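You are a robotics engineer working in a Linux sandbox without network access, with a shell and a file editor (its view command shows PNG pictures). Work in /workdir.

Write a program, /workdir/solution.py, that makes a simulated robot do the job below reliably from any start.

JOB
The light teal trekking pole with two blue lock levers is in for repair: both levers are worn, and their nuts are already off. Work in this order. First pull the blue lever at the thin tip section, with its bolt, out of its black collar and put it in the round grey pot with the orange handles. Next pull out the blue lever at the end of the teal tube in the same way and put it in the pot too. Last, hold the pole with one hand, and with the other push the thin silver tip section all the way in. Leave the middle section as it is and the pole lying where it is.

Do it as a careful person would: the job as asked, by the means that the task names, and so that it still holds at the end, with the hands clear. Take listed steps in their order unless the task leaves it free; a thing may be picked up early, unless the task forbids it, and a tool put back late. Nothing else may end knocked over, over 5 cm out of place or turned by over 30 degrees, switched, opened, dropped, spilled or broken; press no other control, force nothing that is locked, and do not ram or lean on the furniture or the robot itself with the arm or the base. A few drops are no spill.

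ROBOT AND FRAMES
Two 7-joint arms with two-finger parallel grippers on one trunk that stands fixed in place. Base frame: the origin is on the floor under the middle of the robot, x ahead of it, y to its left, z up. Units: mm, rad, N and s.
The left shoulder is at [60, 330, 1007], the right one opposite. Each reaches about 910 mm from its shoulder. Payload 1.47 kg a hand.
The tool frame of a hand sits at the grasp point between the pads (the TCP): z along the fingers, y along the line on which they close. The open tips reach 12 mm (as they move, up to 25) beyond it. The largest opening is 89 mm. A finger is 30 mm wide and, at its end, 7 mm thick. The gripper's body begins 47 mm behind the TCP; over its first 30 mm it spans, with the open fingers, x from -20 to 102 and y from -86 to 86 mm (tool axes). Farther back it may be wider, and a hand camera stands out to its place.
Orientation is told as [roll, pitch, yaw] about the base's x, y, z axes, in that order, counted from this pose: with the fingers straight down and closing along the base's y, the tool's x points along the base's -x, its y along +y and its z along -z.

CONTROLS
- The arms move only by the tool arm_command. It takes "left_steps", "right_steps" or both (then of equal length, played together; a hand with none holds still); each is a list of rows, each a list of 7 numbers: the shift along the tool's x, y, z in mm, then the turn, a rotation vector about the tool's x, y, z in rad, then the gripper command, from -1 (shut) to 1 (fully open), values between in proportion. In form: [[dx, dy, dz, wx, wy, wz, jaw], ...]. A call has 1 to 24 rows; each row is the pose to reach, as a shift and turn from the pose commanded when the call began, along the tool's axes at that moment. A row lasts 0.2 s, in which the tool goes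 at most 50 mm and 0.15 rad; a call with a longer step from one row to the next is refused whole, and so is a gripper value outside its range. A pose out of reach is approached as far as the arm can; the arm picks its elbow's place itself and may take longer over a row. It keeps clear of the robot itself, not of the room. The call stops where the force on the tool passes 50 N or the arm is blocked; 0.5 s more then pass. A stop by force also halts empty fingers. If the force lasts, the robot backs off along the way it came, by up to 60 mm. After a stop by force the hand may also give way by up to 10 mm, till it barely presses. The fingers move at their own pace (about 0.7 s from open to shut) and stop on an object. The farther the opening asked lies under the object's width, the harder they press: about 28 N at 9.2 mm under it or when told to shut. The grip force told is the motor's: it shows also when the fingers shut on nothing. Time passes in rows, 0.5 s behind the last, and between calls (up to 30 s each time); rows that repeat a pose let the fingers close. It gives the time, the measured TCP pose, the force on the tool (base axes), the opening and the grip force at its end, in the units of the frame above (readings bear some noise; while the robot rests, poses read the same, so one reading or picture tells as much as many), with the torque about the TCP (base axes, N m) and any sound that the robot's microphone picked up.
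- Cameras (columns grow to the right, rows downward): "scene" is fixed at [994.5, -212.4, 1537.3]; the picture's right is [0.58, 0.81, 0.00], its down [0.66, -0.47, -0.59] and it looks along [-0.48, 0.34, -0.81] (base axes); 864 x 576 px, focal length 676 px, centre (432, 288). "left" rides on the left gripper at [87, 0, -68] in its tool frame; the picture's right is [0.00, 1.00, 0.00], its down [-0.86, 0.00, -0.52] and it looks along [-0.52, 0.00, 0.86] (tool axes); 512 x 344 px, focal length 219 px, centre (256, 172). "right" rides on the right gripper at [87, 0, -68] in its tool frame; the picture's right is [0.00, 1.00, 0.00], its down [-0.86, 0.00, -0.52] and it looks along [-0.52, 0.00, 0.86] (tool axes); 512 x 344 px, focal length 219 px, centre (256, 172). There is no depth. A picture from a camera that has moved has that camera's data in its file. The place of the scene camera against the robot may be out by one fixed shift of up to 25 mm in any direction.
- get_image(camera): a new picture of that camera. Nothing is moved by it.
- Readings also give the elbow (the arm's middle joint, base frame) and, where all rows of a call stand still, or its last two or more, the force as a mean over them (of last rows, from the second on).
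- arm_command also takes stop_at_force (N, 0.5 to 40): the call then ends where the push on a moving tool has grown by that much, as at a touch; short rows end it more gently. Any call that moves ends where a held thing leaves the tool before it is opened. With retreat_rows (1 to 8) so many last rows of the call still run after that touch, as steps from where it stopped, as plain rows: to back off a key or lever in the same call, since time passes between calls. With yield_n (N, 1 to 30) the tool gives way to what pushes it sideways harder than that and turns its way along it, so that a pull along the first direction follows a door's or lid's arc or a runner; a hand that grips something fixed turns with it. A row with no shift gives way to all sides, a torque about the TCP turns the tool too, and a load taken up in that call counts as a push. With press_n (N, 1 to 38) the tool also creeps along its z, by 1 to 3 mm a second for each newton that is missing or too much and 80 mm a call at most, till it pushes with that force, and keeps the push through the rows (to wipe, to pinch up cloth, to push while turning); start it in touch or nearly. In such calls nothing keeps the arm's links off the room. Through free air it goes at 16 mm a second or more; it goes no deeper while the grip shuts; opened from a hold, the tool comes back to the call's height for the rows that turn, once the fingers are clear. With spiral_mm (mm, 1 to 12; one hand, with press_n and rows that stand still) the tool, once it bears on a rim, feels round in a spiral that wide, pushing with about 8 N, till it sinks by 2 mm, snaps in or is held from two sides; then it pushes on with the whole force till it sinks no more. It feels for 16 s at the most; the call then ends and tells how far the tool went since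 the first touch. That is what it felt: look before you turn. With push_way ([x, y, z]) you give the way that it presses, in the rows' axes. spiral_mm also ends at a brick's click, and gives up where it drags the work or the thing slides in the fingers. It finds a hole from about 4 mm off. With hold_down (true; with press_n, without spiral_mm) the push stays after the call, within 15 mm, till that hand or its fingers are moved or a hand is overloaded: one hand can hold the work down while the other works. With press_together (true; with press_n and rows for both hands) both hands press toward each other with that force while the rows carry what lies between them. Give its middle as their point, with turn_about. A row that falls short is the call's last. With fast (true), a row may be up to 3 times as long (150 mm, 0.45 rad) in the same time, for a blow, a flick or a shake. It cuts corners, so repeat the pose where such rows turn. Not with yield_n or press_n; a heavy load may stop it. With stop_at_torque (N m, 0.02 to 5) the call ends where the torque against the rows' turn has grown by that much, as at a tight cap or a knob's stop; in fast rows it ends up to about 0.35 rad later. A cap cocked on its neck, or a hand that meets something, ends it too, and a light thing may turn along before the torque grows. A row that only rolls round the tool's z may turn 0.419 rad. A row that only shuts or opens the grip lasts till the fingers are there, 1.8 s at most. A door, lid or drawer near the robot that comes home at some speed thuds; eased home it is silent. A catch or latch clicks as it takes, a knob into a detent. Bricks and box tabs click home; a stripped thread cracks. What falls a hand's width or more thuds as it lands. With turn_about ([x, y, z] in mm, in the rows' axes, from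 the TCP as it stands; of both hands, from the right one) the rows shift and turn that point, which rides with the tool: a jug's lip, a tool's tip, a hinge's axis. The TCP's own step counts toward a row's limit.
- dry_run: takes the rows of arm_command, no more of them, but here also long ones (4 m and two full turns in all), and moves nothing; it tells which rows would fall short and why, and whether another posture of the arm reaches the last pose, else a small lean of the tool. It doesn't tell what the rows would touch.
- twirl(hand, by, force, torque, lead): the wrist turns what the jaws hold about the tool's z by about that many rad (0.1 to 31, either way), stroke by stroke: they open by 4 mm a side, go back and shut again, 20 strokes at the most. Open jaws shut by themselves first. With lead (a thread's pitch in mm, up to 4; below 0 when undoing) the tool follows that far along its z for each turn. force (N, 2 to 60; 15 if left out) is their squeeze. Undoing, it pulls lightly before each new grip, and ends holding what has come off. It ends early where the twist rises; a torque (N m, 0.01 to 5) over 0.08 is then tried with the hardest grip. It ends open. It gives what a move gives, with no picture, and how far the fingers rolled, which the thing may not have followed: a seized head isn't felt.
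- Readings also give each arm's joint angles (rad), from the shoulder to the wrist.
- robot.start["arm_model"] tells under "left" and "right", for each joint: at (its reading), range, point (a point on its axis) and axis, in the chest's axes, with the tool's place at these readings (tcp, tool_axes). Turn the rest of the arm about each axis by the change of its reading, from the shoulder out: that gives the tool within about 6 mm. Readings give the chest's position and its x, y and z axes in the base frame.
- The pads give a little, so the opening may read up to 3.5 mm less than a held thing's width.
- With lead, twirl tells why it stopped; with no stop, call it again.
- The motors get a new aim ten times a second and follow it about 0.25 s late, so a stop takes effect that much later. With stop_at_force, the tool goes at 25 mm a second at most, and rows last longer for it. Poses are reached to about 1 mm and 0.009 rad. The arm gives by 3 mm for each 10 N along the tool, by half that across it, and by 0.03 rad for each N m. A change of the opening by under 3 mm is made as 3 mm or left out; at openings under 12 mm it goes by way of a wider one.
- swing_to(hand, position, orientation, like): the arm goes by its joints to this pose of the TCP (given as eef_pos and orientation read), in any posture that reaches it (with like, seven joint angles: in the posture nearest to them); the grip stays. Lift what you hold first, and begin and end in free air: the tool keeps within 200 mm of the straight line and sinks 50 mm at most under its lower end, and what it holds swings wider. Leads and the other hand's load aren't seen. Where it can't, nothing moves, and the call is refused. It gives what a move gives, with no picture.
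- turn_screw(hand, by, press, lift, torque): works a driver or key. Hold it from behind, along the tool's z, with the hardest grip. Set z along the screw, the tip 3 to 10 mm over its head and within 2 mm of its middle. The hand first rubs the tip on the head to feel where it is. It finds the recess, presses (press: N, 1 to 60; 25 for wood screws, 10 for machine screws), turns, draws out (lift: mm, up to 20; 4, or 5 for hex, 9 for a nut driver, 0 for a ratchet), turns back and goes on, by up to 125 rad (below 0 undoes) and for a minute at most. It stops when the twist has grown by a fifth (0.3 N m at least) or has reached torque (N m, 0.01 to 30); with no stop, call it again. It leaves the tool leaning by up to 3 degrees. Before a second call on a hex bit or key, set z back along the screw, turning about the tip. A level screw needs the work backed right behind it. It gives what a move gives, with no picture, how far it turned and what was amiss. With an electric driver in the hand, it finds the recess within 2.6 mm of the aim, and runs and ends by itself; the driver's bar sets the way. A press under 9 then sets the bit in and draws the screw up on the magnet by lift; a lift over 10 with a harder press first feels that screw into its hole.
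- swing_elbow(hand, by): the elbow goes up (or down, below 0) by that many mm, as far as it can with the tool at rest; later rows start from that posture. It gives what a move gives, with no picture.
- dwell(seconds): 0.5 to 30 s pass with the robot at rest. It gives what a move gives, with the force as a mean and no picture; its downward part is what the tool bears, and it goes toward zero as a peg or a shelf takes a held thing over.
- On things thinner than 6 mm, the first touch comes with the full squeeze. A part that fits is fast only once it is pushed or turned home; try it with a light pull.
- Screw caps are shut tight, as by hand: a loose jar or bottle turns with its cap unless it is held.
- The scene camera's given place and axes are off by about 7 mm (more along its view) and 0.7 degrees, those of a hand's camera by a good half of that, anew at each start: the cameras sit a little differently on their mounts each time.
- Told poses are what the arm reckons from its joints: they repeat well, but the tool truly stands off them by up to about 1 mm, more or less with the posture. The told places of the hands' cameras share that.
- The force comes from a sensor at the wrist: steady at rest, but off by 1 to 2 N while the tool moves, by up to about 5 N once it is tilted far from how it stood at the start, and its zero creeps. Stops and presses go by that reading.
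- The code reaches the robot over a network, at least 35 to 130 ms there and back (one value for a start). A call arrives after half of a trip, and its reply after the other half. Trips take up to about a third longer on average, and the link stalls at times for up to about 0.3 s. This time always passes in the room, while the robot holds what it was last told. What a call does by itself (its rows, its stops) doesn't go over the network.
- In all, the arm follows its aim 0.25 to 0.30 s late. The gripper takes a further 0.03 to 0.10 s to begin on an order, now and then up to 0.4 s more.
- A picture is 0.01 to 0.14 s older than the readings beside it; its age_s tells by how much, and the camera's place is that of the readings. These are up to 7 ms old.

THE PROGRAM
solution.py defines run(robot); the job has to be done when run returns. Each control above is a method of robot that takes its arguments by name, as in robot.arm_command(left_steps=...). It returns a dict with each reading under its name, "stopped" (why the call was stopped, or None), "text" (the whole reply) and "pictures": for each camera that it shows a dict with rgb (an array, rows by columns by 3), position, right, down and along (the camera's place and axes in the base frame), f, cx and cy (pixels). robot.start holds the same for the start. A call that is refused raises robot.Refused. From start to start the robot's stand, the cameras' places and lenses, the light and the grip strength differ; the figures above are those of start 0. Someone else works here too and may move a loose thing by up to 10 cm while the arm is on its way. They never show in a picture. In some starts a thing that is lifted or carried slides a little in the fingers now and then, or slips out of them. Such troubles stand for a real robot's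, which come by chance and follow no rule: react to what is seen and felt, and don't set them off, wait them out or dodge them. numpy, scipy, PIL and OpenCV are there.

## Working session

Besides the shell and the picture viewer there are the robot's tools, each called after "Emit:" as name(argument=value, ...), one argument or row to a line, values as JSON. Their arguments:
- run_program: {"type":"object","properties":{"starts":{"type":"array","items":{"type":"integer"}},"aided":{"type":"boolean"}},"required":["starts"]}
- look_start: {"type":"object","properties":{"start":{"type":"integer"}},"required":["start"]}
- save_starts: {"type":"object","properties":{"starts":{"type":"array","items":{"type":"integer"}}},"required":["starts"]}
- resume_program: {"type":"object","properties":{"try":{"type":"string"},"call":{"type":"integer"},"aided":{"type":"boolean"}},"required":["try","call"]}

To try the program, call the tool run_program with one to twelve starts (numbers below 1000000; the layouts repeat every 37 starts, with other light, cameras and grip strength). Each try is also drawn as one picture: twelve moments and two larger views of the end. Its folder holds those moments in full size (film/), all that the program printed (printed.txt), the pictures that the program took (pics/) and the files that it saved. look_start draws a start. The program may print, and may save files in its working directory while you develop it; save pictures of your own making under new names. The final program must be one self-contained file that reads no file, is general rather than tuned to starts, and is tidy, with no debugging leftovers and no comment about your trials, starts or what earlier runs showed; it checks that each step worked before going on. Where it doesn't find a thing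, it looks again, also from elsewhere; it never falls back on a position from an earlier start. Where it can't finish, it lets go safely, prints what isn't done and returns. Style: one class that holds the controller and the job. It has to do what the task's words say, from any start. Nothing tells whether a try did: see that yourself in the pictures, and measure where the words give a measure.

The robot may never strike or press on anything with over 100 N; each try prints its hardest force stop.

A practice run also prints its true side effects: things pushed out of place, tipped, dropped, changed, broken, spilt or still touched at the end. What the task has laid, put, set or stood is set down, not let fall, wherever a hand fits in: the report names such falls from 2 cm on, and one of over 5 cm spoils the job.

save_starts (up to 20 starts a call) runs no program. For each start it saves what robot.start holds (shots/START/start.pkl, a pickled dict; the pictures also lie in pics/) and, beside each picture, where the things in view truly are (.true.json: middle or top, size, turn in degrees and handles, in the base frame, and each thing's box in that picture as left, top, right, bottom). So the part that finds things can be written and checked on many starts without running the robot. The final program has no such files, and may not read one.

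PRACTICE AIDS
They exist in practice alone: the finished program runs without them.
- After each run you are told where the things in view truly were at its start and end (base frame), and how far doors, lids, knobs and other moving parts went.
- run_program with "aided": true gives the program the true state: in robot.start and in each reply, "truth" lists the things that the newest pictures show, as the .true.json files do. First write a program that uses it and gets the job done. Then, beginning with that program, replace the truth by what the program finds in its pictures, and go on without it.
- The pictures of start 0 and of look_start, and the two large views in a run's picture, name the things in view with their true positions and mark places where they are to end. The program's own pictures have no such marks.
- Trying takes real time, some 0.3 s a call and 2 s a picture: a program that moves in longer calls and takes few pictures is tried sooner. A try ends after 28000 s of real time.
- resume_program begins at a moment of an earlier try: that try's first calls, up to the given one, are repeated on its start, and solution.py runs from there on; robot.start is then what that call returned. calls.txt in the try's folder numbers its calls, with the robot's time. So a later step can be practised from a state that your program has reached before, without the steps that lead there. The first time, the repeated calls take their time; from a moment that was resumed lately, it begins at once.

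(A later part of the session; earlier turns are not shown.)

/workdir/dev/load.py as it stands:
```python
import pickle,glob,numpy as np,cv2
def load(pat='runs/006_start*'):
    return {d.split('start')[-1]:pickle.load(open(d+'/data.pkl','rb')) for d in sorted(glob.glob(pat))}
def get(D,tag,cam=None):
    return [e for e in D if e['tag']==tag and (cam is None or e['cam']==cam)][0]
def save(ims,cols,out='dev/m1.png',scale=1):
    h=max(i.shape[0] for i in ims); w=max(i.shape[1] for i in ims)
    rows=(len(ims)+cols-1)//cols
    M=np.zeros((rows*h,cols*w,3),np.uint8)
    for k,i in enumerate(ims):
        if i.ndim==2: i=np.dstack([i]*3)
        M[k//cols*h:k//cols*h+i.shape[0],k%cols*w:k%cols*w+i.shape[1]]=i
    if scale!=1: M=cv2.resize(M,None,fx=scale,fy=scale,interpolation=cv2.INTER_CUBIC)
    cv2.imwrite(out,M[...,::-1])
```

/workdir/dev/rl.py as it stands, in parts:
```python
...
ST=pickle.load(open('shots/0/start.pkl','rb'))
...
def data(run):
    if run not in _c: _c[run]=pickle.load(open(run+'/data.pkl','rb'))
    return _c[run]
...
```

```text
truly, at the start (base frame, mm): pole twelve middle section middle [720.0, 65.0, 722.0], slid to 80.0 (shut 0.0, open 340.0); worn lower lock lever middle [703.0, -113.0, 728.0], turned -90.0 degrees; camping pot middle [575.0, -19.0, 730.0], turned -90.0 degrees; number twelve trekking pole middle [717.0, 247.0, 729.0], turned -90.0 degrees; worn upper lock lever middle [703.0, 8.0, 729.0], turned -90.0 degrees; pole twelve lower section middle [720.0, -110.0, 721.0], slid to 150.0 (shut 0.0, open 330.0); white spare lever handle middle [561.0, -58.0, 722.0], turned to 110.0 degrees (shut 0.0, open 110.0); white spare lever middle [565.0, -45.0, 722.0], turned -79.0 degrees; pole twelve worn lower lever handle middle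 [699.0, -114.0, 741.0], turned to 110.0 degrees (shut 0.0, open 110.0); pole twelve lower thumb nut middle [545.0, -40.0, 714.0], turned -90.0 degrees; bare lock bolt middle [597.0, -12.0, 732.0], turned -90.0 degrees; pole twelve upper thumb nut middle [535.0, -15.0, 714.0], turned -90.0 degrees; lock collar middle [609.0, -6.0, 725.0], turned -90.0 degrees; spare thumb nut middle [548.0, -1.0, 714.0], turned -68.0 degrees; inner pot handle middle [518.0, 29.0, 732.0], turned to 0.0 degrees (shut 0.0, open 115.0); outer pot handle middle [528.0, 47.0, 732.0], turned to 0.0 degrees (shut 0.0, open 115.0)
truly, at the end (base frame, mm): pole twelve middle section middle [721.0, 66.0, 722.0], slid to 79.4 (shut 0.0, open 340.0); worn lower lock lever middle [602.0, -35.0, 718.0], turned -105.0 degrees; camping pot middle [575.0, -19.0, 730.0], turned -90.0 degrees; number twelve trekking pole middle [720.0, 248.0, 729.0], turned -91.0 degrees; worn upper lock lever middle [606.0, -41.0, 726.0], turned -85.0 degrees; pole twelve lower section middle [721.0, 41.0, 722.0], slid to 0.0 (shut 0.0, open 330.0); outer pot handle middle [528.0, 47.0, 732.0], turned to 0.0 degrees (shut 0.0, open 115.0); white spare lever handle middle [561.0, -58.0, 722.0], turned to 110.0 degrees (shut 0.0, open 110.0); wrist strap middle [726.0, 465.0, 724.0]; inner pot handle middle [518.0, 29.0, 732.0], turned to 0.0 degrees (shut 0.0, open 115.0); white spare lever middle [565.0, -45.0, 722.0], turned -79.0 degrees; pole twelve lower thumb nut middle [545.0, -40.0, 714.0], turned -90.0 degrees; spares drawer middle [612.0, -325.0, 593.0], slid to 0.0 (shut 0.0, open 300.0); pole twelve upper thumb nut middle [535.0, -15.0, 714.0], turned -90.0 degrees; pole twelve worn upper lever handle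 middle [619.0, -40.0, 723.0], turned to 110.0 degrees (shut 0.0, open 110.0); cam pad middle [572.0, 22.0, 714.0], turned -48.0 degrees
truly, parts that move: pole twelve middle section slides from 0 (shut) to 340 (open) mm: 80 at the start, 79.3 to 80 on the way, 79.4 at the end; pole twelve lower section slides from 0 (shut) to 330 (open) mm: 150 at the start, -0 to 150 on the way, 0 at the end; white spare lever handle turns from 0 (shut) to 110 (open) degrees: 110 at the start, 110 to 110 on the way, 110 at the end; pole twelve worn lower lever handle turns from 0 (shut) to 110 (open) degrees: 110 at the start, 110 to 110 on the way, 110 at the end; inner pot handle turns from 0 (shut) to 115 (open) degrees: 0 at the start, 0 to 0 on the way, 0 at the end; outer pot handle turns from 0 (shut) to 115 (open) degrees: 0 at the start, 0 to 0 on the way, 0 at the end; spares drawer slides from 0 (shut) to 300 (open) mm: 0 at the start, 0 to 0 on the way, 0 at the end; tool drawer slides from 0 (shut) to 300 (open) mm: 0 at the start, 0 to 0 on the way, 0 at the end
Done: both levers are in the pot and the tip section is in.

start 984: the program ran to its end; ended at 191 s after 108 calls; force stops 0; side effects: none; picture: runs/020_start984/film.png
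truly, at the start (base frame, mm): pole twelve middle section middle [720.0, 65.0, 722.0], slid to 80.0 (shut 0.0, open 340.0); worn lower lock lever middle [703.0, -113.0, 728.0], turned -90.0 degrees; camping pot middle [575.0, -19.0, 730.0], turned -90.0 degrees; number twelve trekking pole middle [717.0, 247.0, 729.0], turned -90.0 degrees; pole twelve lower section middle [720.0, -110.0, 721.0], slid to 150.0 (shut 0.0, open 330.0); outer pot handle middle [528.0, 47.0, 732.0], turned to 0.0 degrees (shut 0.0, open 115.0); inner pot handle middle [518.0, 29.0, 732.0], turned to 0.0 degrees (shut 0.0, open 115.0); white spare lever handle middle [561.0, -58.0, 722.0], turned to 110.0 degrees (shut 0.0, open 110.0); white spare lever middle [565.0, -45.0, 722.0], turned -79.0 degrees; pole twelve lower thumb nut middle [545.0, -40.0, 714.0], turned -90.0 degrees; cam pad middle [572.0, 22.0, 714.0], turned -48.0 degrees; pole twelve upper thumb nut middle [535.0, -15.0, 714.0], turned -90.0 degrees; spare thumb nut middle [548.0, -1.0, 714.0], turned -68.0 degrees; bare lock bolt middle [597.0, -12.0, 732.0], turned -90.0 degrees; lock collar middle [609.0, -6.0, 725.0], turned -90.0 degrees; pole twelve worn lower lever handle middle [699.0, -114.0, 741.0], turned to 110.0 degrees (shut 0.0, open 110.0)
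truly, at the end (base frame, mm): pole twelve middle section middle [720.0, 66.0, 722.0], slid to 79.5 (shut 0.0, open 340.0); worn lower lock lever middle [601.0, -48.0, 718.0], turned -71.0 degrees; camping pot middle [575.0, -19.0, 730.0], turned -90.0 degrees; number twelve trekking pole middle [717.0, 248.0, 729.0], turned -90.0 degrees; worn upper lock lever middle [606.0, -44.0, 726.0], turned -71.0 degrees; pole twelve lower section middle [720.0, 41.0, 722.0], slid to 0.0 (shut 0.0, open 330.0); outer pot handle middle [528.0, 47.0, 732.0], turned to 0.0 degrees (shut 0.0, open 115.0); white spare lever handle middle [561.0, -58.0, 722.0], turned to 110.0 degrees (shut 0.0, open 110.0); wrist strap middle [720.0, 465.0, 724.0]; inner pot handle middle [518.0, 29.0, 732.0], turned to 0.0 degrees (shut 0.0, open 115.0); white spare lever middle [565.0, -45.0, 722.0], turned -79.0 degrees; pole twelve lower thumb nut middle [545.0, -40.0, 714.0], turned -90.0 degrees; spares drawer middle [612.0, -325.0, 593.0], slid to 0.0 (shut 0.0, open 300.0); pole twelve worn lower lever handle middle [614.0, -44.0, 717.0], turned to 110.0 degrees (shut 0.0, open 110.0); pole twelve upper thumb nut middle [535.0, -15.0, 714.0], turned -90.0 degrees; pole twelve worn upper lever handle middle [618.0, -40.0, 722.0], turned to 110.0 degrees (shut 0.0, open 110.0)
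truly, parts that move: pole twelve middle section slides from 0 (shut) to 340 (open) mm: 80 at the start, 79.4 to 80 on the way, 79.5 at the end; pole twelve lower section slides from 0 (shut) to 330 (open) mm: 150 at the start, -0 to 150 on the way, 0 at the end; outer pot handle turns from 0 (shut) to 115 (open) degrees: 0 at the start, 0 to 0 on the way, 0 at the end; inner pot handle turns from 0 (shut) to 115 (open) degrees: 0 at the start, 0 to 0 on the way, 0 at the end; white spare lever handle turns from 0 (shut) to 110 (open) degrees: 110 at the start, 110 to 110 on the way, 110 at the end; pole twelve worn lower lever handle turns from 0 (shut) to 110 (open) degrees: 110 at the start, 109.9 to 110 on the way, 110 at the end; pole twelve worn upper lever handle turns from 0 (shut) to 110 (open) degrees: 110 at the start, 110 to 110 on the way, 110 at the end; spares drawer slides from 0 (shut) to 300 (open) mm: 0 at the start, 0 to 0 on the way, 0 at the end
The right hand falls short of [697.   9. 940.].
The right hand falls short of [679.  46. 922.].
Done: both levers are in the pot and the tip section is in.

start 1095: the program ran to its end; ended at 181 s after 101 calls; force stops 0; side effects: none; picture: runs/020_start1095/film.png
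truly, at the start (base frame, mm): pole twelve middle section middle [720.0, 65.0, 722.0], slid to 80.0 (shut 0.0, open 340.0); camping pot middle [575.0, -19.0, 730.0], turned -90.0 degrees; number twelve trekking pole middle [717.0, 247.0, 729.0], turned -90.0 degrees; pole twelve lower section middle [720.0, -110.0, 721.0], slid to 150.0 (shut 0.0, open 330.0); outer pot handle middle [528.0, 47.0, 732.0], turned to 0.0 degrees (shut 0.0, open 115.0); inner pot handle middle [518.0, 29.0, 732.0], turned to 0.0 degrees (shut 0.0, open 115.0); white spare lever handle middle [561.0, -58.0, 722.0], turned to 110.0 degrees (shut 0.0, open 110.0); cam pad middle [572.0, 22.0, 714.0], turned -48.0 degrees; spare thumb nut middle [548.0, -1.0, 714.0], turned -68.0 degrees; pole twelve lower thumb nut middle [545.0, -40.0, 714.0], turned -90.0 degrees; pole twelve upper thumb nut middle [535.0, -15.0, 714.0], turned -90.0 degrees; bare lock bolt middle [597.0, -12.0, 732.0], turned -90.0 degrees; lock collar middle [609.0, -6.0, 725.0], turned -90.0 degrees; pole twelve worn lower lever handle middle [699.0, -114.0, 741.0], turned to 110.0 degrees (shut 0.0, open 110.0); pole twelve worn upper lever handle middle [699.0, 7.0, 742.0], turned to 110.0 degrees (shut 0.0, open 110.0)
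truly, at the end (base frame, mm): pole twelve middle section middle [718.0, 64.0, 722.0], slid to 80.6 (shut 0.0, open 340.0); worn lower lock lever middle [601.0, -41.0, 718.0], turned -109.0 degrees; camping pot middle [575.0, -19.0, 730.0], turned -90.0 degrees; number twelve trekking pole middle [716.0, 248.0, 729.0], turned -90.0 degrees; worn upper lock lever middle [588.0, -46.0, 720.0], turned -147.0 degrees; pole twelve lower section middle [718.0, 39.0, 722.0], slid to 0.0 (shut 0.0, open 330.0); outer pot handle middle [528.0, 47.0, 732.0], turned to 0.0 degrees (shut 0.0, open 115.0); white spare lever handle middle [561.0, -58.0, 722.0], turned to 110.0 degrees (shut 0.0, open 110.0); wrist strap middle [720.0, 465.0, 724.0]; inner pot handle middle [518.0, 29.0, 732.0], turned to 0.0 degrees (shut 0.0, open 115.0); white spare lever middle [565.0, -45.0, 722.0], turned -79.0 degrees; pole twelve worn upper lever handle middle [596.0, -57.0, 719.0], turned to 110.0 degrees (shut 0.0, open 110.0); pole twelve lower thumb nut middle [545.0, -40.0, 714.0], turned -90.0 degrees; spares drawer middle [612.0, -325.0, 593.0], slid to 0.0 (shut 0.0, open 300.0); pole twelve worn lower lever handle middle [614.0, -46.0, 717.0], turned to 110.0 degrees (shut 0.0, open 110.0); pole twelve upper thumb nut middle [535.0, -15.0, 714.0], turned -90.0 degrees
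truly, parts that move: pole twelve middle section slides from 0 (shut) to 340 (open) mm: 80 at the start, 80 to 80.7 on the way, 80.6 at the end; pole twelve lower section slides from 0 (shut) to 330 (open) mm: 150 at the start, -0 to 150 on the way, 0 at the end; outer pot handle turns from 0 (shut) to 115 (open) degrees: 0 at the start, 0 to 0 on the way, 0 at the end; inner pot handle turns from 0 (shut) to 115 (open) degrees: 0 at the start, 0 to 0 on the way, 0 at the end; white spare lever handle turns from 0 (shut) to 110 (open) degrees: 110 at the start, 110 to 110 on the way, 110 at the end; pole twelve worn lower lever handle turns from 0 (shut) to 110 (open) degrees: 110 at the start, 109.9 to 110 on the way, 110 at the end; pole twelve worn upper lever handle turns from 0 (shut) to 110 (open) degrees: 110 at the start, 110 to 110 on the way, 110 at the end; tool drawer slides from 0 (shut) to 300 (open) mm: 0 at the start, 0 to 0 on the way, 0 at the end
Done: both levers are in the pot and the tip section is in.

start 2206: the program ran to its end; ended at 182 s after 95 calls; force stops 0; side effects: none; picture: runs/020_start2206/film.png
truly, at the start (base frame, mm): pole twelve middle section middle [620.0, 65.0, 722.0], slid to 80.0 (shut 0.0, open 340.0); camping pot middle [475.0, -19.0, 730.0], turned -90.0 degrees; number twelve trekking pole middle [617.0, 247.0, 729.0], turned -90.0 degrees; pole twelve lower section middle [620.0, -110.0, 721.0], slid to 150.0 (shut 0.0, open 330.0); pole twelve worn lower lever handle middle [599.0, -114.0, 741.0], turned to 110.0 degrees (shut 0.0, open 110.0); outer pot handle middle [428.0, 47.0, 732.0], turned to 0.0 degrees (shut 0.0, open 115.0); inner pot handle middle [418.0, 29.0,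 732.0], turned to 0.0 degrees (shut 0.0, open 115.0); white spare lever handle middle [461.0, -58.0, 722.0], turned to 110.0 degrees (shut 0.0, open 110.0); bare lock bolt middle [497.0, -12.0, 732.0], turned -90.0 degrees; cam pad middle [472.0, 22.0, 714.0], turned -48.0 degrees; pole twelve lower thumb nut middle [445.0, -40.0, 714.0], turned -90.0 degrees; spare thumb nut middle [448.0, -1.0, 714.0], turned -68.0 degrees; lock collar middle [509.0, -6.0, 725.0], turned -90.0 degrees; pole twelve upper thumb nut middle [435.0, -15.0, 714.0], turned -90.0 degrees; pole twelve worn upper lever handle middle [599.0, 7.0, 742.0], turned to 110.0 degrees (shut 0.0, open 110.0); wrist strap middle [737.0, -205.0, 715.0]
truly, at the end (base frame, mm): pole twelve middle section middle [620.0, 65.0, 722.0], slid to 79.7 (shut 0.0, open 340.0); camping pot middle [475.0, -19.0, 730.0], turned -90.0 degrees; number twelve trekking pole middle [618.0, 248.0, 729.0], turned -90.0 degrees; worn upper lock lever middle [491.0, -47.0, 716.0], turned -136.0 degrees; pole twelve lower section middle [620.0, 41.0, 722.0], slid to 0.0 (shut 0.0, open 330.0); wrist strap middle [624.0, 465.0, 724.0]; white spare lever handle middle [461.0, -58.0, 722.0], turned to 110.0 degrees (shut 0.0, open 110.0); outer pot handle middle [428.0, 47.0, 732.0], turned to 0.0 degrees (shut 0.0, open 115.0); pole twelve worn upper lever handle middle [500.0, -56.0, 720.0], turned to 110.0 degrees (shut 0.0, open 110.0); pole twelve worn lower lever handle middle [516.0, -59.0, 717.0], turned to 110.0 degrees (shut 0.0, open 110.0); white spare lever middle [465.0, -45.0, 722.0], turned -79.0 degrees; spares drawer middle [512.0, -325.0, 593.0], slid to 0.0 (shut 0.0, open 300.0); inner pot handle middle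 [418.0, 29.0, 732.0], turned to 0.0 degrees (shut 0.0, open 115.0); pole twelve lower thumb nut middle [445.0, -40.0, 714.0], turned -90.0 degrees; wrist strap middle [737.0, -205.0, 715.0]; bare lock bolt middle [496.0, -12.0, 732.0], turned -90.0 degrees
truly, parts that move: pole twelve middle section slides from 0 (shut) to 340 (open) mm: 80 at the start, 79.5 to 80 on the way, 79.7 at the end; pole twelve lower section slides from 0 (shut) to 330 (open) mm: 150 at the start, -0 to 150 on the way, 0 at the end; pole twelve worn lower lever handle turns from 0 (shut) to 110 (open) degrees: 110 at the start, 110 to 110 on the way, 110 at the end; outer pot handle turns from 0 (shut) to 115 (open) degrees: 0 at the start, 0 to 0 on the way, 0 at the end; inner pot handle turns from 0 (shut) to 115 (open) degrees: 0 at the start, 0 to 0 on the way, 0 at the end; white spare lever handle turns from 0 (shut) to 110 (open) degrees: 110 at the start, 110 to 110 on the way, 110 at the end; pole twelve worn upper lever handle turns from 0 (shut) to 110 (open) degrees: 110 at the start, 110 to 110 on the way, 110 at the end; spares drawer slides from 0 (shut) to 300 (open) mm: 0 at the start, 0 to 0 on the way, 0 at the end
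Done: both levers are in the pot and the tip section is in.

start 3317: the program ran to its end; ended at 179 s after 95 calls; force stops 0; side effects: none; picture: runs/020_start3317/film.png
truly, at the start (base frame, mm): pole twelve middle section middle [670.0, 65.0, 722.0], slid to 80.0 (shut 0.0, open 340.0); camping pot middle [525.0, -19.0, 730.0], turned -90.0 degrees; number twelve trekking pole middle [667.0, 247.0, 729.0], turned -90.0 degrees; pole twelve lower section middle [670.0, -110.0, 721.0], slid to 150.0 (shut 0.0, open 330.0); white spare lever handle middle [511.0, -58.0, 722.0], turned to 110.0 degrees (shut 0.0, open 110.0); pole twelve lower thumb nut middle [495.0, -40.0, 714.0], turned -90.0 degrees; outer pot handle middle [478.0, 47.0, 732.0], turned to 0.0 degrees (shut 0.0, open 115.0); bare lock bolt middle [547.0, -12.0, 732.0], turned -90.0 degrees; pole twelve upper thumb nut middle [485.0, -15.0, 714.0], turned -90.0 degrees; inner pot handle middle [468.0, 29.0, 732.0], turned to 0.0 degrees (shut 0.0, open 115.0); spare thumb nut middle [498.0, -1.0, 714.0], turned -68.0 degrees; pole twelve worn lower lever handle middle [649.0, -114.0, 741.0], turned to 110.0 degrees (shut 0.0, open 110.0); lock collar middle [559.0, -6.0, 725.0], turned -90.0 degrees; cam pad middle [522.0, 22.0, 714.0], turned -48.0 degrees; pole twelve worn upper lever handle middle [649.0, 7.0, 742.0], turned to 110.0 degrees (shut 0.0, open 110.0)
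truly, at the end (base frame, mm): pole twelve middle section middle [670.0, 64.0, 722.0], slid to 81.2 (shut 0.0, open 340.0); camping pot middle [525.0, -19.0, 730.0], turned -90.0 degrees; number twelve trekking pole middle [669.0, 248.0, 729.0], turned -91.0 degrees; worn upper lock lever middle [548.0, -46.0, 722.0], turned -119.0 degrees; pole twelve lower section middle [670.0, 39.0, 722.0], slid to 0.0 (shut 0.0, open 330.0); wrist strap middle [674.0, 465.0, 724.0]; outer pot handle middle [478.0, 47.0, 732.0], turned to 0.0 degrees (shut 0.0, open 115.0); white spare lever handle middle [511.0, -58.0, 722.0], turned to 110.0 degrees (shut 0.0, open 110.0); white spare lever middle [515.0, -45.0, 722.0], turned -79.0 degrees; inner pot handle middle [468.0, 29.0, 732.0], turned to 0.0 degrees (shut 0.0, open 115.0); pole twelve worn upper lever handle middle [560.0, -52.0, 720.0], turned to 110.0 degrees (shut 0.0, open 110.0); pole twelve lower thumb nut middle [495.0, -40.0, 714.0], turned -90.0 degrees; spares drawer middle [562.0, -325.0, 593.0], slid to 0.0 (shut 0.0, open 300.0); pole twelve worn lower lever handle middle [568.0, -38.0, 717.0], turned to 110.0 degrees (shut 0.0, open 110.0); bare lock bolt middle [547.0, -12.0, 732.0], turned -91.0 degrees; cam pad middle [522.0, 22.0, 714.0], turned -48.0 degrees
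truly, parts that move: pole twelve middle section slides from 0 (shut) to 340 (open) mm: 80 at the start, 80 to 81.2 on the way, 81.2 at the end; pole twelve lower section slides from 0 (shut) to 330 (open) mm: 150 at the start, -0 to 150 on the way, 0 at the end; white spare lever handle turns from 0 (shut) to 110 (open) degrees: 110 at the start, 110 to 110 on the way, 110 at the end; outer pot handle turns from 0 (shut) to 115 (open) degrees: 0 at the start, 0 to 0 on the way, 0 at the end; inner pot handle turns from 0 (shut) to 115 (open) degrees: 0 at the start, 0 to 0 on the way, 0 at the end; pole twelve worn lower lever handle turns from 0 (shut) to 110 (open) degrees: 110 at the start, 109.9 to 110 on the way, 110 at the end; pole twelve worn upper lever handle turns from 0 (shut) to 110 (open) degrees: 110 at the start, 110 to 110 on the way, 110 at the end; tool drawer slides from 0 (shut) to 300 (open) mm: 0 at the start, 0 to 0 on the way, 0 at the end
Done: both levers are in the pot and the tip section is in.

start 4428: the program ran to its end; ended at 179 s after 100 calls; force stops 0; side effects: none; picture: runs/020_start4428/film.png
truly, at the start (base frame, mm): pole twelve middle section middle [670.0, 15.0, 722.0], slid to 80.0 (shut 0.0, open 340.0); camping pot middle [525.0, -69.0, 730.0], turned -90.0 degrees; number twelve trekking pole middle [667.0, 197.0, 729.0], turned -90.0 degrees; pole twelve lower section middle [670.0, -160.0, 721.0], slid to 150.0 (shut 0.0, open 330.0); outer pot handle middle [478.0, -3.0, 732.0], turned to 0.0 degrees (shut 0.0, open 115.0); inner pot handle middle [468.0, -21.0, 732.0], turned to 0.0 degrees (shut 0.0, open 115.0); cam pad middle [522.0, -28.0, 714.0], turned -48.0 degrees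; spare thumb nut middle [498.0, -51.0, 714.0], turned -68.0 degrees; bare lock bolt middle [547.0, -62.0, 732.0], turned -90.0 degrees; pole twelve upper thumb nut middle [485.0, -65.0, 714.0], turned -90.0 degrees; lock collar middle [559.0, -56.0, 725.0], turned -90.0 degrees; pole twelve lower thumb nut middle [495.0, -90.0, 714.0], turned -90.0 degrees; white spare lever middle [515.0, -95.0, 722.0], turned -79.0 degrees; white spare lever handle middle [511.0, -108.0, 722.0], turned to 110.0 degrees (shut 0.0, open 110.0); pole twelve worn upper lever handle middle [649.0, -43.0, 742.0], turned to 110.0 degrees (shut 0.0, open 110.0); pole twelve worn lower lever handle middle [649.0, -164.0, 741.0], turned to 110.0 degrees (shut 0.0, open 110.0)
truly, at the end (base frame, mm): pole twelve middle section middle [671.0, 15.0, 722.0], slid to 80.1 (shut 0.0, open 340.0); camping pot middle [525.0, -69.0, 730.0], turned -90.0 degrees; number twelve trekking pole middle [668.0, 198.0, 729.0], turned -90.0 degrees; worn upper lock lever middle [537.0, -90.0, 718.0], turned -94.0 degrees; pole twelve lower section middle [671.0, -10.0, 722.0], slid to 0.0 (shut 0.0, open 330.0); wrist strap middle [671.0, 415.0, 724.0]; white spare lever handle middle [511.0, -108.0, 722.0], turned to 110.0 degrees (shut 0.0, open 110.0); white spare lever middle [515.0, -95.0, 722.0], turned -79.0 degrees; pole twelve lower thumb nut middle [495.0, -90.0, 714.0], turned -90.0 degrees; pole twelve worn upper lever handle middle [549.0, -90.0, 724.0], turned to 109.2 degrees (shut 0.0, open 110.0); pole twelve worn lower lever handle middle [566.0, -92.0, 721.0], turned to 109.9 degrees (shut 0.0, open 110.0); bare lock bolt middle [546.0, -60.0, 732.0], turned -90.0 degrees; pole twelve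 upper thumb nut middle [485.0, -65.0, 714.0], turned -90.0 degrees; spare thumb nut middle [498.0, -51.0, 714.0], turned -68.0 degrees; lock collar middle [559.0, -54.0, 725.0], turned -90.0 degrees; inner pot handle middle [468.0, -21.0, 732.0], turned to 0.0 degrees (shut 0.0, open 115.0)
truly, parts that move: pole twelve middle section slides from 0 (shut) to 340 (open) mm: 80 at the start, 79.8 to 80.1 on the way, 80.1 at the end; pole twelve lower section slides from 0 (shut) to 330 (open) mm: 150 at the start, -0 to 150 on the way, 0 at the end; outer pot handle turns from 0 (shut) to 115 (open) degrees: 0 at the start, 0 to 0 on the way, 0 at the end; inner pot handle turns from 0 (shut) to 115 (open) degrees: 0 at the start, 0 to 0 on the way, 0 at the end; white spare lever handle turns from 0 (shut) to 110 (open) degrees: 110 at the start, 110 to 110 on the way, 110 at the end; pole twelve worn upper lever handle turns from 0 (shut) to 110 (open) degrees: 110 at the start, 109.2 to 110 on the way, 109.2 at the end; pole twelve worn lower lever handle turns from 0 (shut) to 110 (open) degrees: 110 at the start, 109.9 to 110 on the way, 109.9 at the end; spares drawer slides from 0 (shut) to 300 (open) mm: 0 at the start, 0 to 0 on the way, 0 at the end
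Done: both levers are in the pot and the tip section is in.
```

```bash
cd /workdir && awk '/remove_lever.upper/{f=1} /^push_tip/{f=0} f' runs/020_start984/log.txt | grep -v "give_way\|release(" | cut -c1-330 | head -50; for s in 1095 4428; do grep -n "False\|None *$" runs/020_start$s/log.txt | grep -v "step=2 \|release\|give_way\|park\|^[0-9]*:[a-z]\|hold_pole\|pull_lever" | cut -c1-200; done
```

```text
remove_lever(upper) -> None
  sight_lever(upper) -> True
    move(right,[696.9   9.1 939.9],R[  0. -15.  -0.],45) -> False | t61 at [664.0, -8.6, 884.5] F[-0.1, -0.4, -0.1] w44.8 
    move(right,[696.9   9.1 939.9],R[  0. -15.  -0.]) -> False | t62 at [669.6, -5.7, 895.1] F[-0.4, -0.2, 0.0] w44.8 
    look(right) -> view #11
    track_pole(view) -> True | o[720.1  30.5 721.9] dir0 bench 707.9 seats {'upper': 22, 'lower': 146}
    lever_near(view,22.3) -> (24.4,-22.4)
    move(right,[695.1   8.2 819.9],R[  0. -15.   0.],45) -> True | t64 at [695.0, 8.0, 819.7] F[-0.3, -0.3, 0.2] w44.8 
    look(right) -> view #12
    lever_near(view,24.4) -> (24.0,-23.2)
  pull_lever(upper) -> None
    move(right,[690.6   6.4 800.5],R[  0. -15.   0.],45) -> True | t65 at [691.1, 6.2, 800.3] F[-0.3, -0.4, 0.4] w44.8 
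    move(right,[690.6   6.4 760.5])step=4 stop_at_force=4 -> True | t68 at [691.1, 6.5, 760.4] F[-0.3, -0.2, 0.1] w44.8 
    move(right)opening=0 contact=True -> True | t70 at [691.0, 6.6, 760.5] F[-0.6, -0.7, 0.7] w19.2 
    move(right,[690.6   6.4 790.5])step=3 stop_at_force=35 -> True | t73 at [691.2, 6.4, 790.6] F[-0.3, -0.3, 0.1] w19.2 heard: pop
    move(right,[690.6   6.4 819.9],R[  0. -15.   0.])step=20 -> True | t75 at [691.1, 5.8, 819.5] F[0.0, -0.3, 0.2] w19.2 
  lay_in_pot(True) -> True
    sight_pot() -> view
      move(right,[632.4 -21.1 829.1],R[ 0. 10.  0.])step=20 -> True | t76 at [635.9, -20.2, 828.9] F[0.0, 0.0, -0.2] w19.2 
      look(right) -> view #13
      find_pot(view)near=[577.2 -21.1 711.9] -> True | pot [577.2 -21.1 711.9]
    clear_spot(view,True) -> ([604.2 -45.1 819.9],R[ 0. 15.  8.])
    move(right,[604.2 -45.1 819.9],R[ 0. 15.  8.])step=20 -> True | t78 at [603.7, -44.8, 819.2] F[0.1, -0.2, 0.0] w19.2 
    look(right) -> view #14
    find_pot(view)near=[577.2 -21.1 711.9] -> True | pot [572.7 -22.6 711.9]
    move(right,[604.2 -45.1 726.9])step=2 stop_at_force=2.5 -> False | t87 at [604.2, -44.6, 758.9] F[0.0, -0.1, 0.2] w19.2 stopped in row 11 (right hand): the force on the tool changed by as much as was asked; the commanded pose now lies on the row's line, as far along as the tool got
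      move(right)opening=26.2 -> True | t88 at [604.2, -44.6, 758.9] F[0.1, -0.1, -0.2] w26.0 
      move(right,[604.2 -44.6 819.9])step=15 -> True | t91 at [604.7, -44.7, 819.4] F[0.3, -0.1, -0.6] w26.0 
  pot_has_gained_lever() -> False | area 649
    sight_pot() -> view
      move(right,[632.4 -21.1 829.1],R[ 0. 10.  0.],45) -> True | t92 at [629.8, -25.6, 828.1] F[0.2, -0.1, -0.3] w45.2 
      look(right) -> view #15
      find_pot(view)near=[577.2 -21.1 711.9] -> True | pot [577.2 -21.1 711.9]
  find_stray_lever(upper) -> None
    move(right,[641.3  -7.4 945.2],R[  0. -10.   0.],45) -> True | t94 at [640.4, -8.2, 945.1] F[-0.2, 0.0, -0.1] w45.2 
    look(right) -> view #16
    stray_lever(view,[648.7  -7.4 707.9],260) -> None
    move(right,[721.5 -53.6 896. ],R[  0. -10.   0.],45) -> True | t96 at [721.0, -54.4, 895.1] F[-0.2, -0.3, 0.0] w45.2 
    look(right) -> view #17
    stray_lever(view,[648.7  -7.4 707.9],260) -> None
      park(left) -> None
          move(left)opening=38.0 -> True | t97 at [719.0, 174.9, 738.9] F[-0.3, -0.2, 0.2] w37.6 
          move(left,[720.  175.  819.9])step=15 -> True | t100 at [718.9, 174.3, 820.2] F[-0.1, 0.0, 0.6] w37.6 
        move(left,[590.  252.5 893.9]) -> True | t102 at [588.7, 252.4, 893.7] F[0.1, 0.1, 0.3] w37.6 
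        move(left,[460.  329.9 967.9],R[0. 0. 0.],89.0) -> True | t106 at [459.4, 330.0, 967.9] F[-0.2, 0.2, 0.2] w88.4 
    move(right,[678.6  46.4 921.5],R[  0. -20.   0.],45) -> False | t107 at [684.4, 31.0, 918.4] F[-0.2, -0.2, 0.6] w45.2 
    move(right,[678.6  46.4 921.5],R[  0. -20.   0.]) -> False | t108 at [683.6, 32.4, 918.2] F[-0.2, -0.3, 0.1] w45.2 
    look(right) -> view #18
    stray_lever(view,[648.7  -7.4 707.9],260) -> None
    move(right,[561.5 -21.1 933.4],R[ 0. 10.  0.],45) -> True | t110 at [561.2, -21.2, 933.2] F[0.1, -0.1, -0.1] w45.2 
```

```bash
cd /workdir && python3 - <<'E'
import sys; sys.path.insert(0,'dev')
from rl import *
np.set_printoptions(precision=2,suppress=True,linewidth=200)
print(np.array(ST['arm_model']['right']['range']).T)
for run,idx in (('runs/020_start984',range(6,20)),('runs/020_start873',range(6,16))):
    print(run)
    for i in idx:
        e=data(run)[i]; R=e['read']
        print(i,e['caller'],R['right_eef_pos'],np.array(R['right_joint angles']),R['right_elbow'])
print(data('runs/020_start984')[11]['read']['text'][:1200])
E
grep -c "falls short" runs/0{14,19,20}*/printed.txt | grep -v ":0"; grep -h "move(.*-> False" runs/0{14,19,20}*/log.txt | grep -v "stop_at_force" | cut -c1-150
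```

```text
[[-3.05 -2.02 -3.05 -0.05 -3.05 -1.66 -3.05]
 [ 3.05  2.06  3.05  3.16  3.05  3.11  3.05]]
runs/020_start984
6 look_at_collar [695.9, -106.2, 940.2] [ 2.9  -0.72 -2.27  1.41 -0.74  1.07 -2.4 ] [283.0, -343.1, 1204.0]
7 look_at_collar [695.7, -109.2, 820.3] [ 2.88 -0.9  -2.31  1.51 -0.95  0.88 -2.25] [312.1, -356.0, 1163.0]
8 look_at [625.2, -18.8, 835.3] [ 3.06 -1.35 -1.7   1.   -1.18  1.68 -2.23] [350.9, -302.9, 1064.1]
9 lay_in_pot [598.3, -45.0, 821.1] [ 3.   -1.43 -1.67  0.93 -1.01  1.78 -2.05] [355.1, -319.0, 1043.7]
10 look_at [629.3, -21.6, 829.1] [ 3.06 -1.41 -1.62  0.98 -1.28  1.73 -2.23] [353.0, -300.9, 1050.9]
11 look_at_collar [669.6, -5.7, 895.1] [ 3.07 -1.34 -1.55  1.02 -1.46  1.66 -2.19] [348.1, -299.2, 1075.0]
12 look_at_collar [695.0, 8.0, 819.7] [ 3.01 -1.43 -1.66  1.18 -1.64  1.41 -2.08] [355.0, -315.2, 1043.9]
13 look_at [635.9, -20.2, 828.9] [ 3.06 -1.43 -1.59  0.97 -1.32  1.72 -2.23] [353.1, -300.2, 1048.0]
14 lay_in_pot [603.7, -44.8, 819.2] [ 2.99 -1.44 -1.58  1.07 -1.26  1.8  -2.33] [354.9, -323.2, 1043.9]
15 look_at [629.8, -25.6, 828.1] [ 3.07 -1.42 -1.61  0.96 -1.28  1.75 -2.25] [353.0, -300.1, 1050.2]
16 look_at [640.4, -8.2, 945.1] [ 2.92 -1.21 -1.54  1.27 -1.38  1.61 -2.07] [337.9, -338.1, 1111.9]
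17 look_at [721.0, -54.4, 895.1] [ 3.   -1.31 -1.64  0.99 -1.44  1.54 -2.29] [348.0, -319.0, 1079.9]
18 look_at [683.6, 32.4, 918.2] [ 3.06 -1.32 -1.54  1.15 -1.64  1.54 -2.06] [347.0, -300.1, 1081.1]
19 look_at [561.2, -21.2, 933.2] [ 2.92 -1.32 -1.4   1.25 -1.22  1.88 -2.03] [346.1, -343.0, 1088.9]
runs/020_start873
6 look_at_collar [693.6, -107.4, 940.6] [-0.35  0.83  1.09  1.41 -0.94  1.16 -2.31] [295.0, -365.9, 1187.1]
7 look_at_collar [691.8, -107.3, 820.3] [-0.33  0.97  0.98  1.52 -1.1   0.96 -2.19] [318.1, -373.0, 1148.7]
8 look_at [631.1, -13.8, 829.9] [ 0.03  1.16  1.    0.96 -0.78  1.51 -2.35] [338.9, -277.2, 1097.1]
9 lay_in_pot [598.8, -46.2, 820.1] [-0.07  1.2   1.02  0.97 -0.59  1.62 -2.18] [345.9, -305.9, 1086.1]
10 look_at [630.2, -21.6, 829.4] [ 0.01  1.15  1.    1.   -0.78  1.5  -2.34] [339.0, -283.9, 1100.9]
11 look_at_collar [693.1, 12.2, 940.0] [ 0.05  0.98  0.99  1.04 -0.98  1.3  -2.23] [316.0, -273.8, 1147.8]
12 look_at_collar [692.2, 12.0, 820.0] [ 0.01  1.1   0.92  1.19 -1.09  1.09 -2.13] [334.9, -285.0, 1113.0]
13 look_at [631.5, -20.3, 829.6] [ 0.02  1.16  1.    0.98 -0.78  1.51 -2.34] [339.1, -281.0, 1098.1]
14 lay_in_pot [603.3, -42.4, 819.7] [-0.07  1.14  1.03  1.1  -0.76  1.54 -2.45] [339.9, -303.0, 1105.2]
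15 look_at [627.7, -22.5, 829.2] [ 0.    1.13  0.98  1.03 -0.75  1.48 -2.35] [337.0, -285.9, 1106.0]
time_s: 62.0
left_eef_pos: [719.1, 174.9, 739.0]
left_orientation: [0.002, 0.527, 1.571]
left_ft_force: [-0.2, -0.1, 0.2]
left_torque: [0.03, -0.04, 0.03]
left_width: 18.0
left_finger_force: 27.7
left_joint angles: [0.169, 1.009, -0.127, 1.244, 0.78, 0.997, -1.941]
left_elbow: [333.1, 289.9, 1119.1]
right_eef_pos: [669.6, -5.7, 895.1]
right_orientation: [0.002, -0.084, -0.009]
right_ft_force: [-0.4, -0.2, 0.0]
right_torque: [0.04, -0.04, 0.0]
right_width: 44.8
right_finger_force: 0.2
right_joint angles: [3.067, -1.34, -1.546, 1.016, -1.456, 1.662, -2.185]
right_elbow: [348.1, -299.2, 1075.0]
right hand out of reach, approached as far as the arm can: row 1 (row 1: joint 1 at its end (1 is at the shoulder); short by 21.0 mm and 0.07 rad)
right joints allow a turn about the tool's z of: [5.236, -0.873]
chest position: [-0.0, -0.1, 1006.9]
chest axes: [[1.0, 0.0, 0.0], [0.0, 1.0, 0.0], [0.0, 0.0, 1.0]]
runs/020_start984/printed.txt:2
    move(right,[696.9   9.1 939.9],R[  0. -15.  -0.],45) -> False | t61 at [664.0, -8.6, 884.5] F[-0.1, -0.4, -0.1] w44.8 
    move(right,[696.9   9.1 939.9],R[  0. -15.  -0.]) -> False | t62 at [669.6, -5.7, 895.1] F[-0.4, -0.2, 0.0] w44.8 
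    move(right,[678.6  46.4 921.5],R[  0. -20.   0.],45) -> False | t107 at [684.4, 31.0, 918.4] F[-0.2, -0.2, 0.6] w45.2 
    move(right,[678.6  46.4 921.5],R[  0. -20.   0.]) -> False | t108 at [683.6, 32.4, 918.2] F[-0.2, -0.3, 0.1] w45.2 
```

```bash
cd /workdir && python3 - <<'E'
import sys; sys.path.insert(0,'dev')
from rl import *
import os
np.set_printoptions(precision=2,suppress=True,linewidth=200)
seen=set()
for run in sorted(glob.glob('runs/0[01]*')+glob.glob('runs/02*')):
    s=run.split('start')[-1]
    if not os.path.exists(run+'/log.txt') or s in seen or run<'runs/008': continue
    seen.add(s)
    D=pickle.load(open(run+'/data.pkl','rb'))
    R=D[0]['read']; 
    k=[e for e in D if e['caller'] in('look_at_collar','locate_lever','sight_lever')]
    R2=k[0]['read'] if k else R
    f=lambda a:' '.join('%5.1f'%x for x in a)
    print('%5s'%s,'L',f(R['left_joint angles']),'| R',f(R['right_joint angles']),'|| L',f(R2['left_joint angles'][:3]),'| R',f(R2['right_joint angles'][:3]))
E
```

```text
   41 L   1.6  -0.4  -1.0   2.2  -0.6   1.1  -2.4 | R   1.4  -0.3  -0.9   2.2  -0.4   1.0  -2.5 || L   2.7  -1.0  -2.4 | R   0.7   0.6  -0.4
   42 L   1.6  -0.4  -1.1   2.2  -0.6   1.1  -2.4 | R   1.4  -0.3  -0.9   2.2  -0.4   1.0  -2.5 || L   2.5  -1.1  -2.3 | R   0.9   0.7  -0.6
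   43 L   0.7  -0.2  -0.2   2.2  -0.2   0.9  -2.7 | R   1.4  -0.4  -1.0   2.2  -0.5   1.0  -2.4 || L   0.4   0.9  -0.2 | R   2.7  -0.7  -2.3
   44 L   0.7  -0.2  -0.3   2.2  -0.2   0.9  -2.7 | R   1.4  -0.4  -0.9   2.2  -0.5   1.0  -2.4 || L   0.1   1.0  -0.1 | R   0.6   0.7  -0.3
   45 L  -0.6  -0.3   0.9   2.2   0.2   0.9  -2.9 | R   1.5  -0.4  -1.0   2.2  -0.5   1.0  -2.4 || L  -0.2   0.7   0.3 | R   2.8  -0.6  -2.3
   46 L  -0.5  -0.3   0.8   2.2   0.2   0.9  -2.9 | R   1.5  -0.4  -1.0   2.2  -0.5   1.0  -2.4 || L  -0.3   0.9   0.5 | R   2.8  -0.7  -2.3
   47 L   1.7  -0.6  -1.1   2.2  -0.7   1.1  -2.2 | R  -1.3   0.7   2.0   2.2  -0.9   1.3  -2.1 || L   2.4  -1.1  -2.2 | R  -0.4   0.9   1.2
   48 L   0.4  -0.2  -0.0   2.2  -0.1   0.9  -2.7 | R  -1.5   0.5   2.1   2.2  -0.6   1.1  -2.3 || L   0.2   0.9  -0.1 | R  -0.7   0.6   1.1
   49 L   0.7  -0.2  -0.3   2.2  -0.2   0.9  -2.7 | R   1.1  -0.3  -0.7   2.2  -0.3   1.0  -2.5 || L   0.2   1.0  -0.2 | R   0.5   0.5  -0.1
   50 L   1.2  -0.3  -0.7   2.2  -0.3   1.0  -2.5 | R   1.5  -0.4  -1.0   2.2  -0.5   1.0  -2.4 || L   0.7   0.9  -0.7 | R   2.6  -0.4  -2.1
  101 L   0.7  -0.2  -0.3   2.2  -0.2   0.9  -2.7 | R   1.7  -0.6  -1.1   2.2  -0.7   1.1  -2.2 || L   0.4   0.7  -0.3 | R   2.5  -0.6  -1.9
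  102 L   1.4  -0.3  -0.9   2.2  -0.4   1.0  -2.4 | R  -0.6  -0.4   0.9   2.2   0.3   1.0  -3.0 || L   0.3   0.9  -0.3 | R  -0.3   0.5   0.8
  103 L   1.3  -0.3  -0.9   2.2  -0.4   1.0  -2.5 | R   1.5  -0.4  -1.0   2.2  -0.5   1.0  -2.4 || L   0.7   0.9  -0.8 | R   2.6  -0.5  -2.0
  104 L   0.6  -0.2  -0.2   2.2  -0.2   0.9  -2.7 | R   1.4  -0.3  -0.9   2.2  -0.4   1.0  -2.4 || L   0.3   0.9  -0.3 | R   1.0   0.5  -0.6
  105 L   1.3  -0.3  -0.8   2.2  -0.4   1.0  -2.5 | R   1.5  -0.4  -1.0   2.2  -0.5   1.0  -2.4 || L   0.3   0.9  -0.3 | R   2.8  -0.6  -2.2
  106 L   1.6  -0.4  -1.1   2.2  -0.6   1.1  -2.4 | R  -1.6   0.4   2.1   2.2  -0.5   1.1  -2.4 || L   2.6  -1.1  -2.3 | R  -0.4   0.6   1.0
    2 L   0.6  -0.2  -0.2   2.2  -0.2   0.9  -2.7 | R   1.4  -0.3  -0.9   2.2  -0.5   1.0  -2.4 || L   0.2   1.0  -0.2 | R   0.5   0.6  -0.2
    4 L   0.2  -0.2   0.2   2.2  -0.0   0.9  -2.8 | R   1.4  -0.3  -0.9   2.2  -0.4   1.0  -2.5 || L   0.3   0.9  -0.2 | R   0.9   0.4  -0.6
    8 L   0.6  -0.2  -0.2   2.2  -0.2   0.9  -2.7 | R   1.4  -0.4  -1.0   2.2  -0.5   1.0  -2.4 || L   0.4   0.7  -0.3 | R   2.6  -0.5  -2.0
    3 L   0.7  -0.2  -0.3   2.2  -0.2   0.9  -2.6 | R   1.4  -0.3  -0.9   2.2  -0.4   1.0  -2.4 || L   0.2   0.7  -0.3 | R   1.4   0.5  -1.0
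    0 L   0.7  -0.2  -0.3   2.2  -0.2   0.9  -2.7 | R   0.7  -0.2  -0.3   2.2  -0.2   0.9  -2.6 || L   2.6  -1.0  -2.4 | R   0.7   0.5  -0.3
    1 L   1.7  -0.5  -1.1   2.2  -0.7   1.1  -2.3 | R   1.2  -0.3  -0.8   2.2  -0.3   1.0  -2.5 || L   2.7  -1.1  -2.3 | R   2.7  -0.5  -2.1
    7 L   1.6  -0.4  -1.1   2.2  -0.6   1.1  -2.4 | R   1.4  -0.3  -0.9   2.2  -0.4   1.0  -2.5 || L   2.8  -1.1  -2.4 | R   0.5   0.6  -0.2
 1095 L   0.7  -0.2  -0.3   2.2  -0.2   0.9  -2.7 | R   1.4  -0.4  -0.9   2.2  -0.5   1.0  -2.4 || L   0.2   1.0  -0.2 | R   0.6   0.6  -0.3
  207 L   1.1  -0.3  -0.7   2.2  -0.3   1.0  -2.5 | R   1.4  -0.4  -0.9   2.2  -0.5   1.0  -2.4 || L   0.2   1.0  -0.2 | R   0.5   0.5  -0.2
 2206 L   0.7  -0.2  -0.3   2.2  -0.2   0.9  -2.7 | R   1.3  -0.3  -0.8   2.2  -0.4   1.0  -2.5 || L   0.4   0.7  -0.3 | R   1.3   0.4  -0.9
  318 L   0.7  -0.2  -0.3   2.2  -0.2   0.9  -2.6 | R   1.3  -0.3  -0.8   2.2  -0.4   1.0  -2.5 || L   0.2   1.0  -0.2 | R   0.5   0.6  -0.2
 3317 L   0.7  -0.2  -0.3   2.2  -0.2   0.9  -2.6 | R   1.4  -0.3  -0.9   2.2  -0.4   1.0  -2.5 || L   0.3   0.9  -0.3 | R   0.9   0.4  -0.6
  429 L   1.4  -0.3  -0.9   2.2  -0.4   1.0  -2.4 | R  -1.5   0.4   2.1   2.2  -0.6   1.1  -2.3 || L   0.2   1.0  -0.2 | R  -0.3   0.7   0.9
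 4428 L   0.6  -0.2  -0.2   2.2  -0.2   0.9  -2.7 | R   1.4  -0.4  -0.9   2.2  -0.5   1.0  -2.4 || L   0.4   0.9  -0.2 | R   2.6  -0.6  -2.1
  540 L   1.4  -0.4  -0.9   2.2  -0.5   1.0  -2.4 | R   1.4  -0.4  -0.9   2.2  -0.5   1.0  -2.4 || L   0.2   1.0  -0.2 | R   0.5   0.5  -0.2
  651 L   1.6  -0.4  -1.1   2.2  -0.6   1.1  -2.4 | R   0.3  -0.2   0.1   2.2  -0.1   0.9  -2.7 || L   2.8  -1.2  -2.4 | R   0.4   0.5   0.0
  762 L   0.3  -0.2   0.1   2.2  -0.1   0.9  -2.7 | R   1.3  -0.3  -0.8   2.2  -0.4   1.0  -2.5 || L   0.1   1.0  -0.0 | R   0.6   0.6  -0.3
  873 L   0.7  -0.2  -0.3   2.2  -0.2   0.9  -2.7 | R  -1.4   0.6   2.0   2.2  -0.7   1.2  -2.2 || L   0.2   1.0  -0.2 | R  -0.4   0.8   1.1
  984 L   1.4  -0.3  -0.9   2.2  -0.4   1.0  -2.5 | R   1.5  -0.4  -1.0   2.2  -0.5   1.0  -2.4 || L   0.2   1.0  -0.1 | R   2.9  -0.7  -2.3
```

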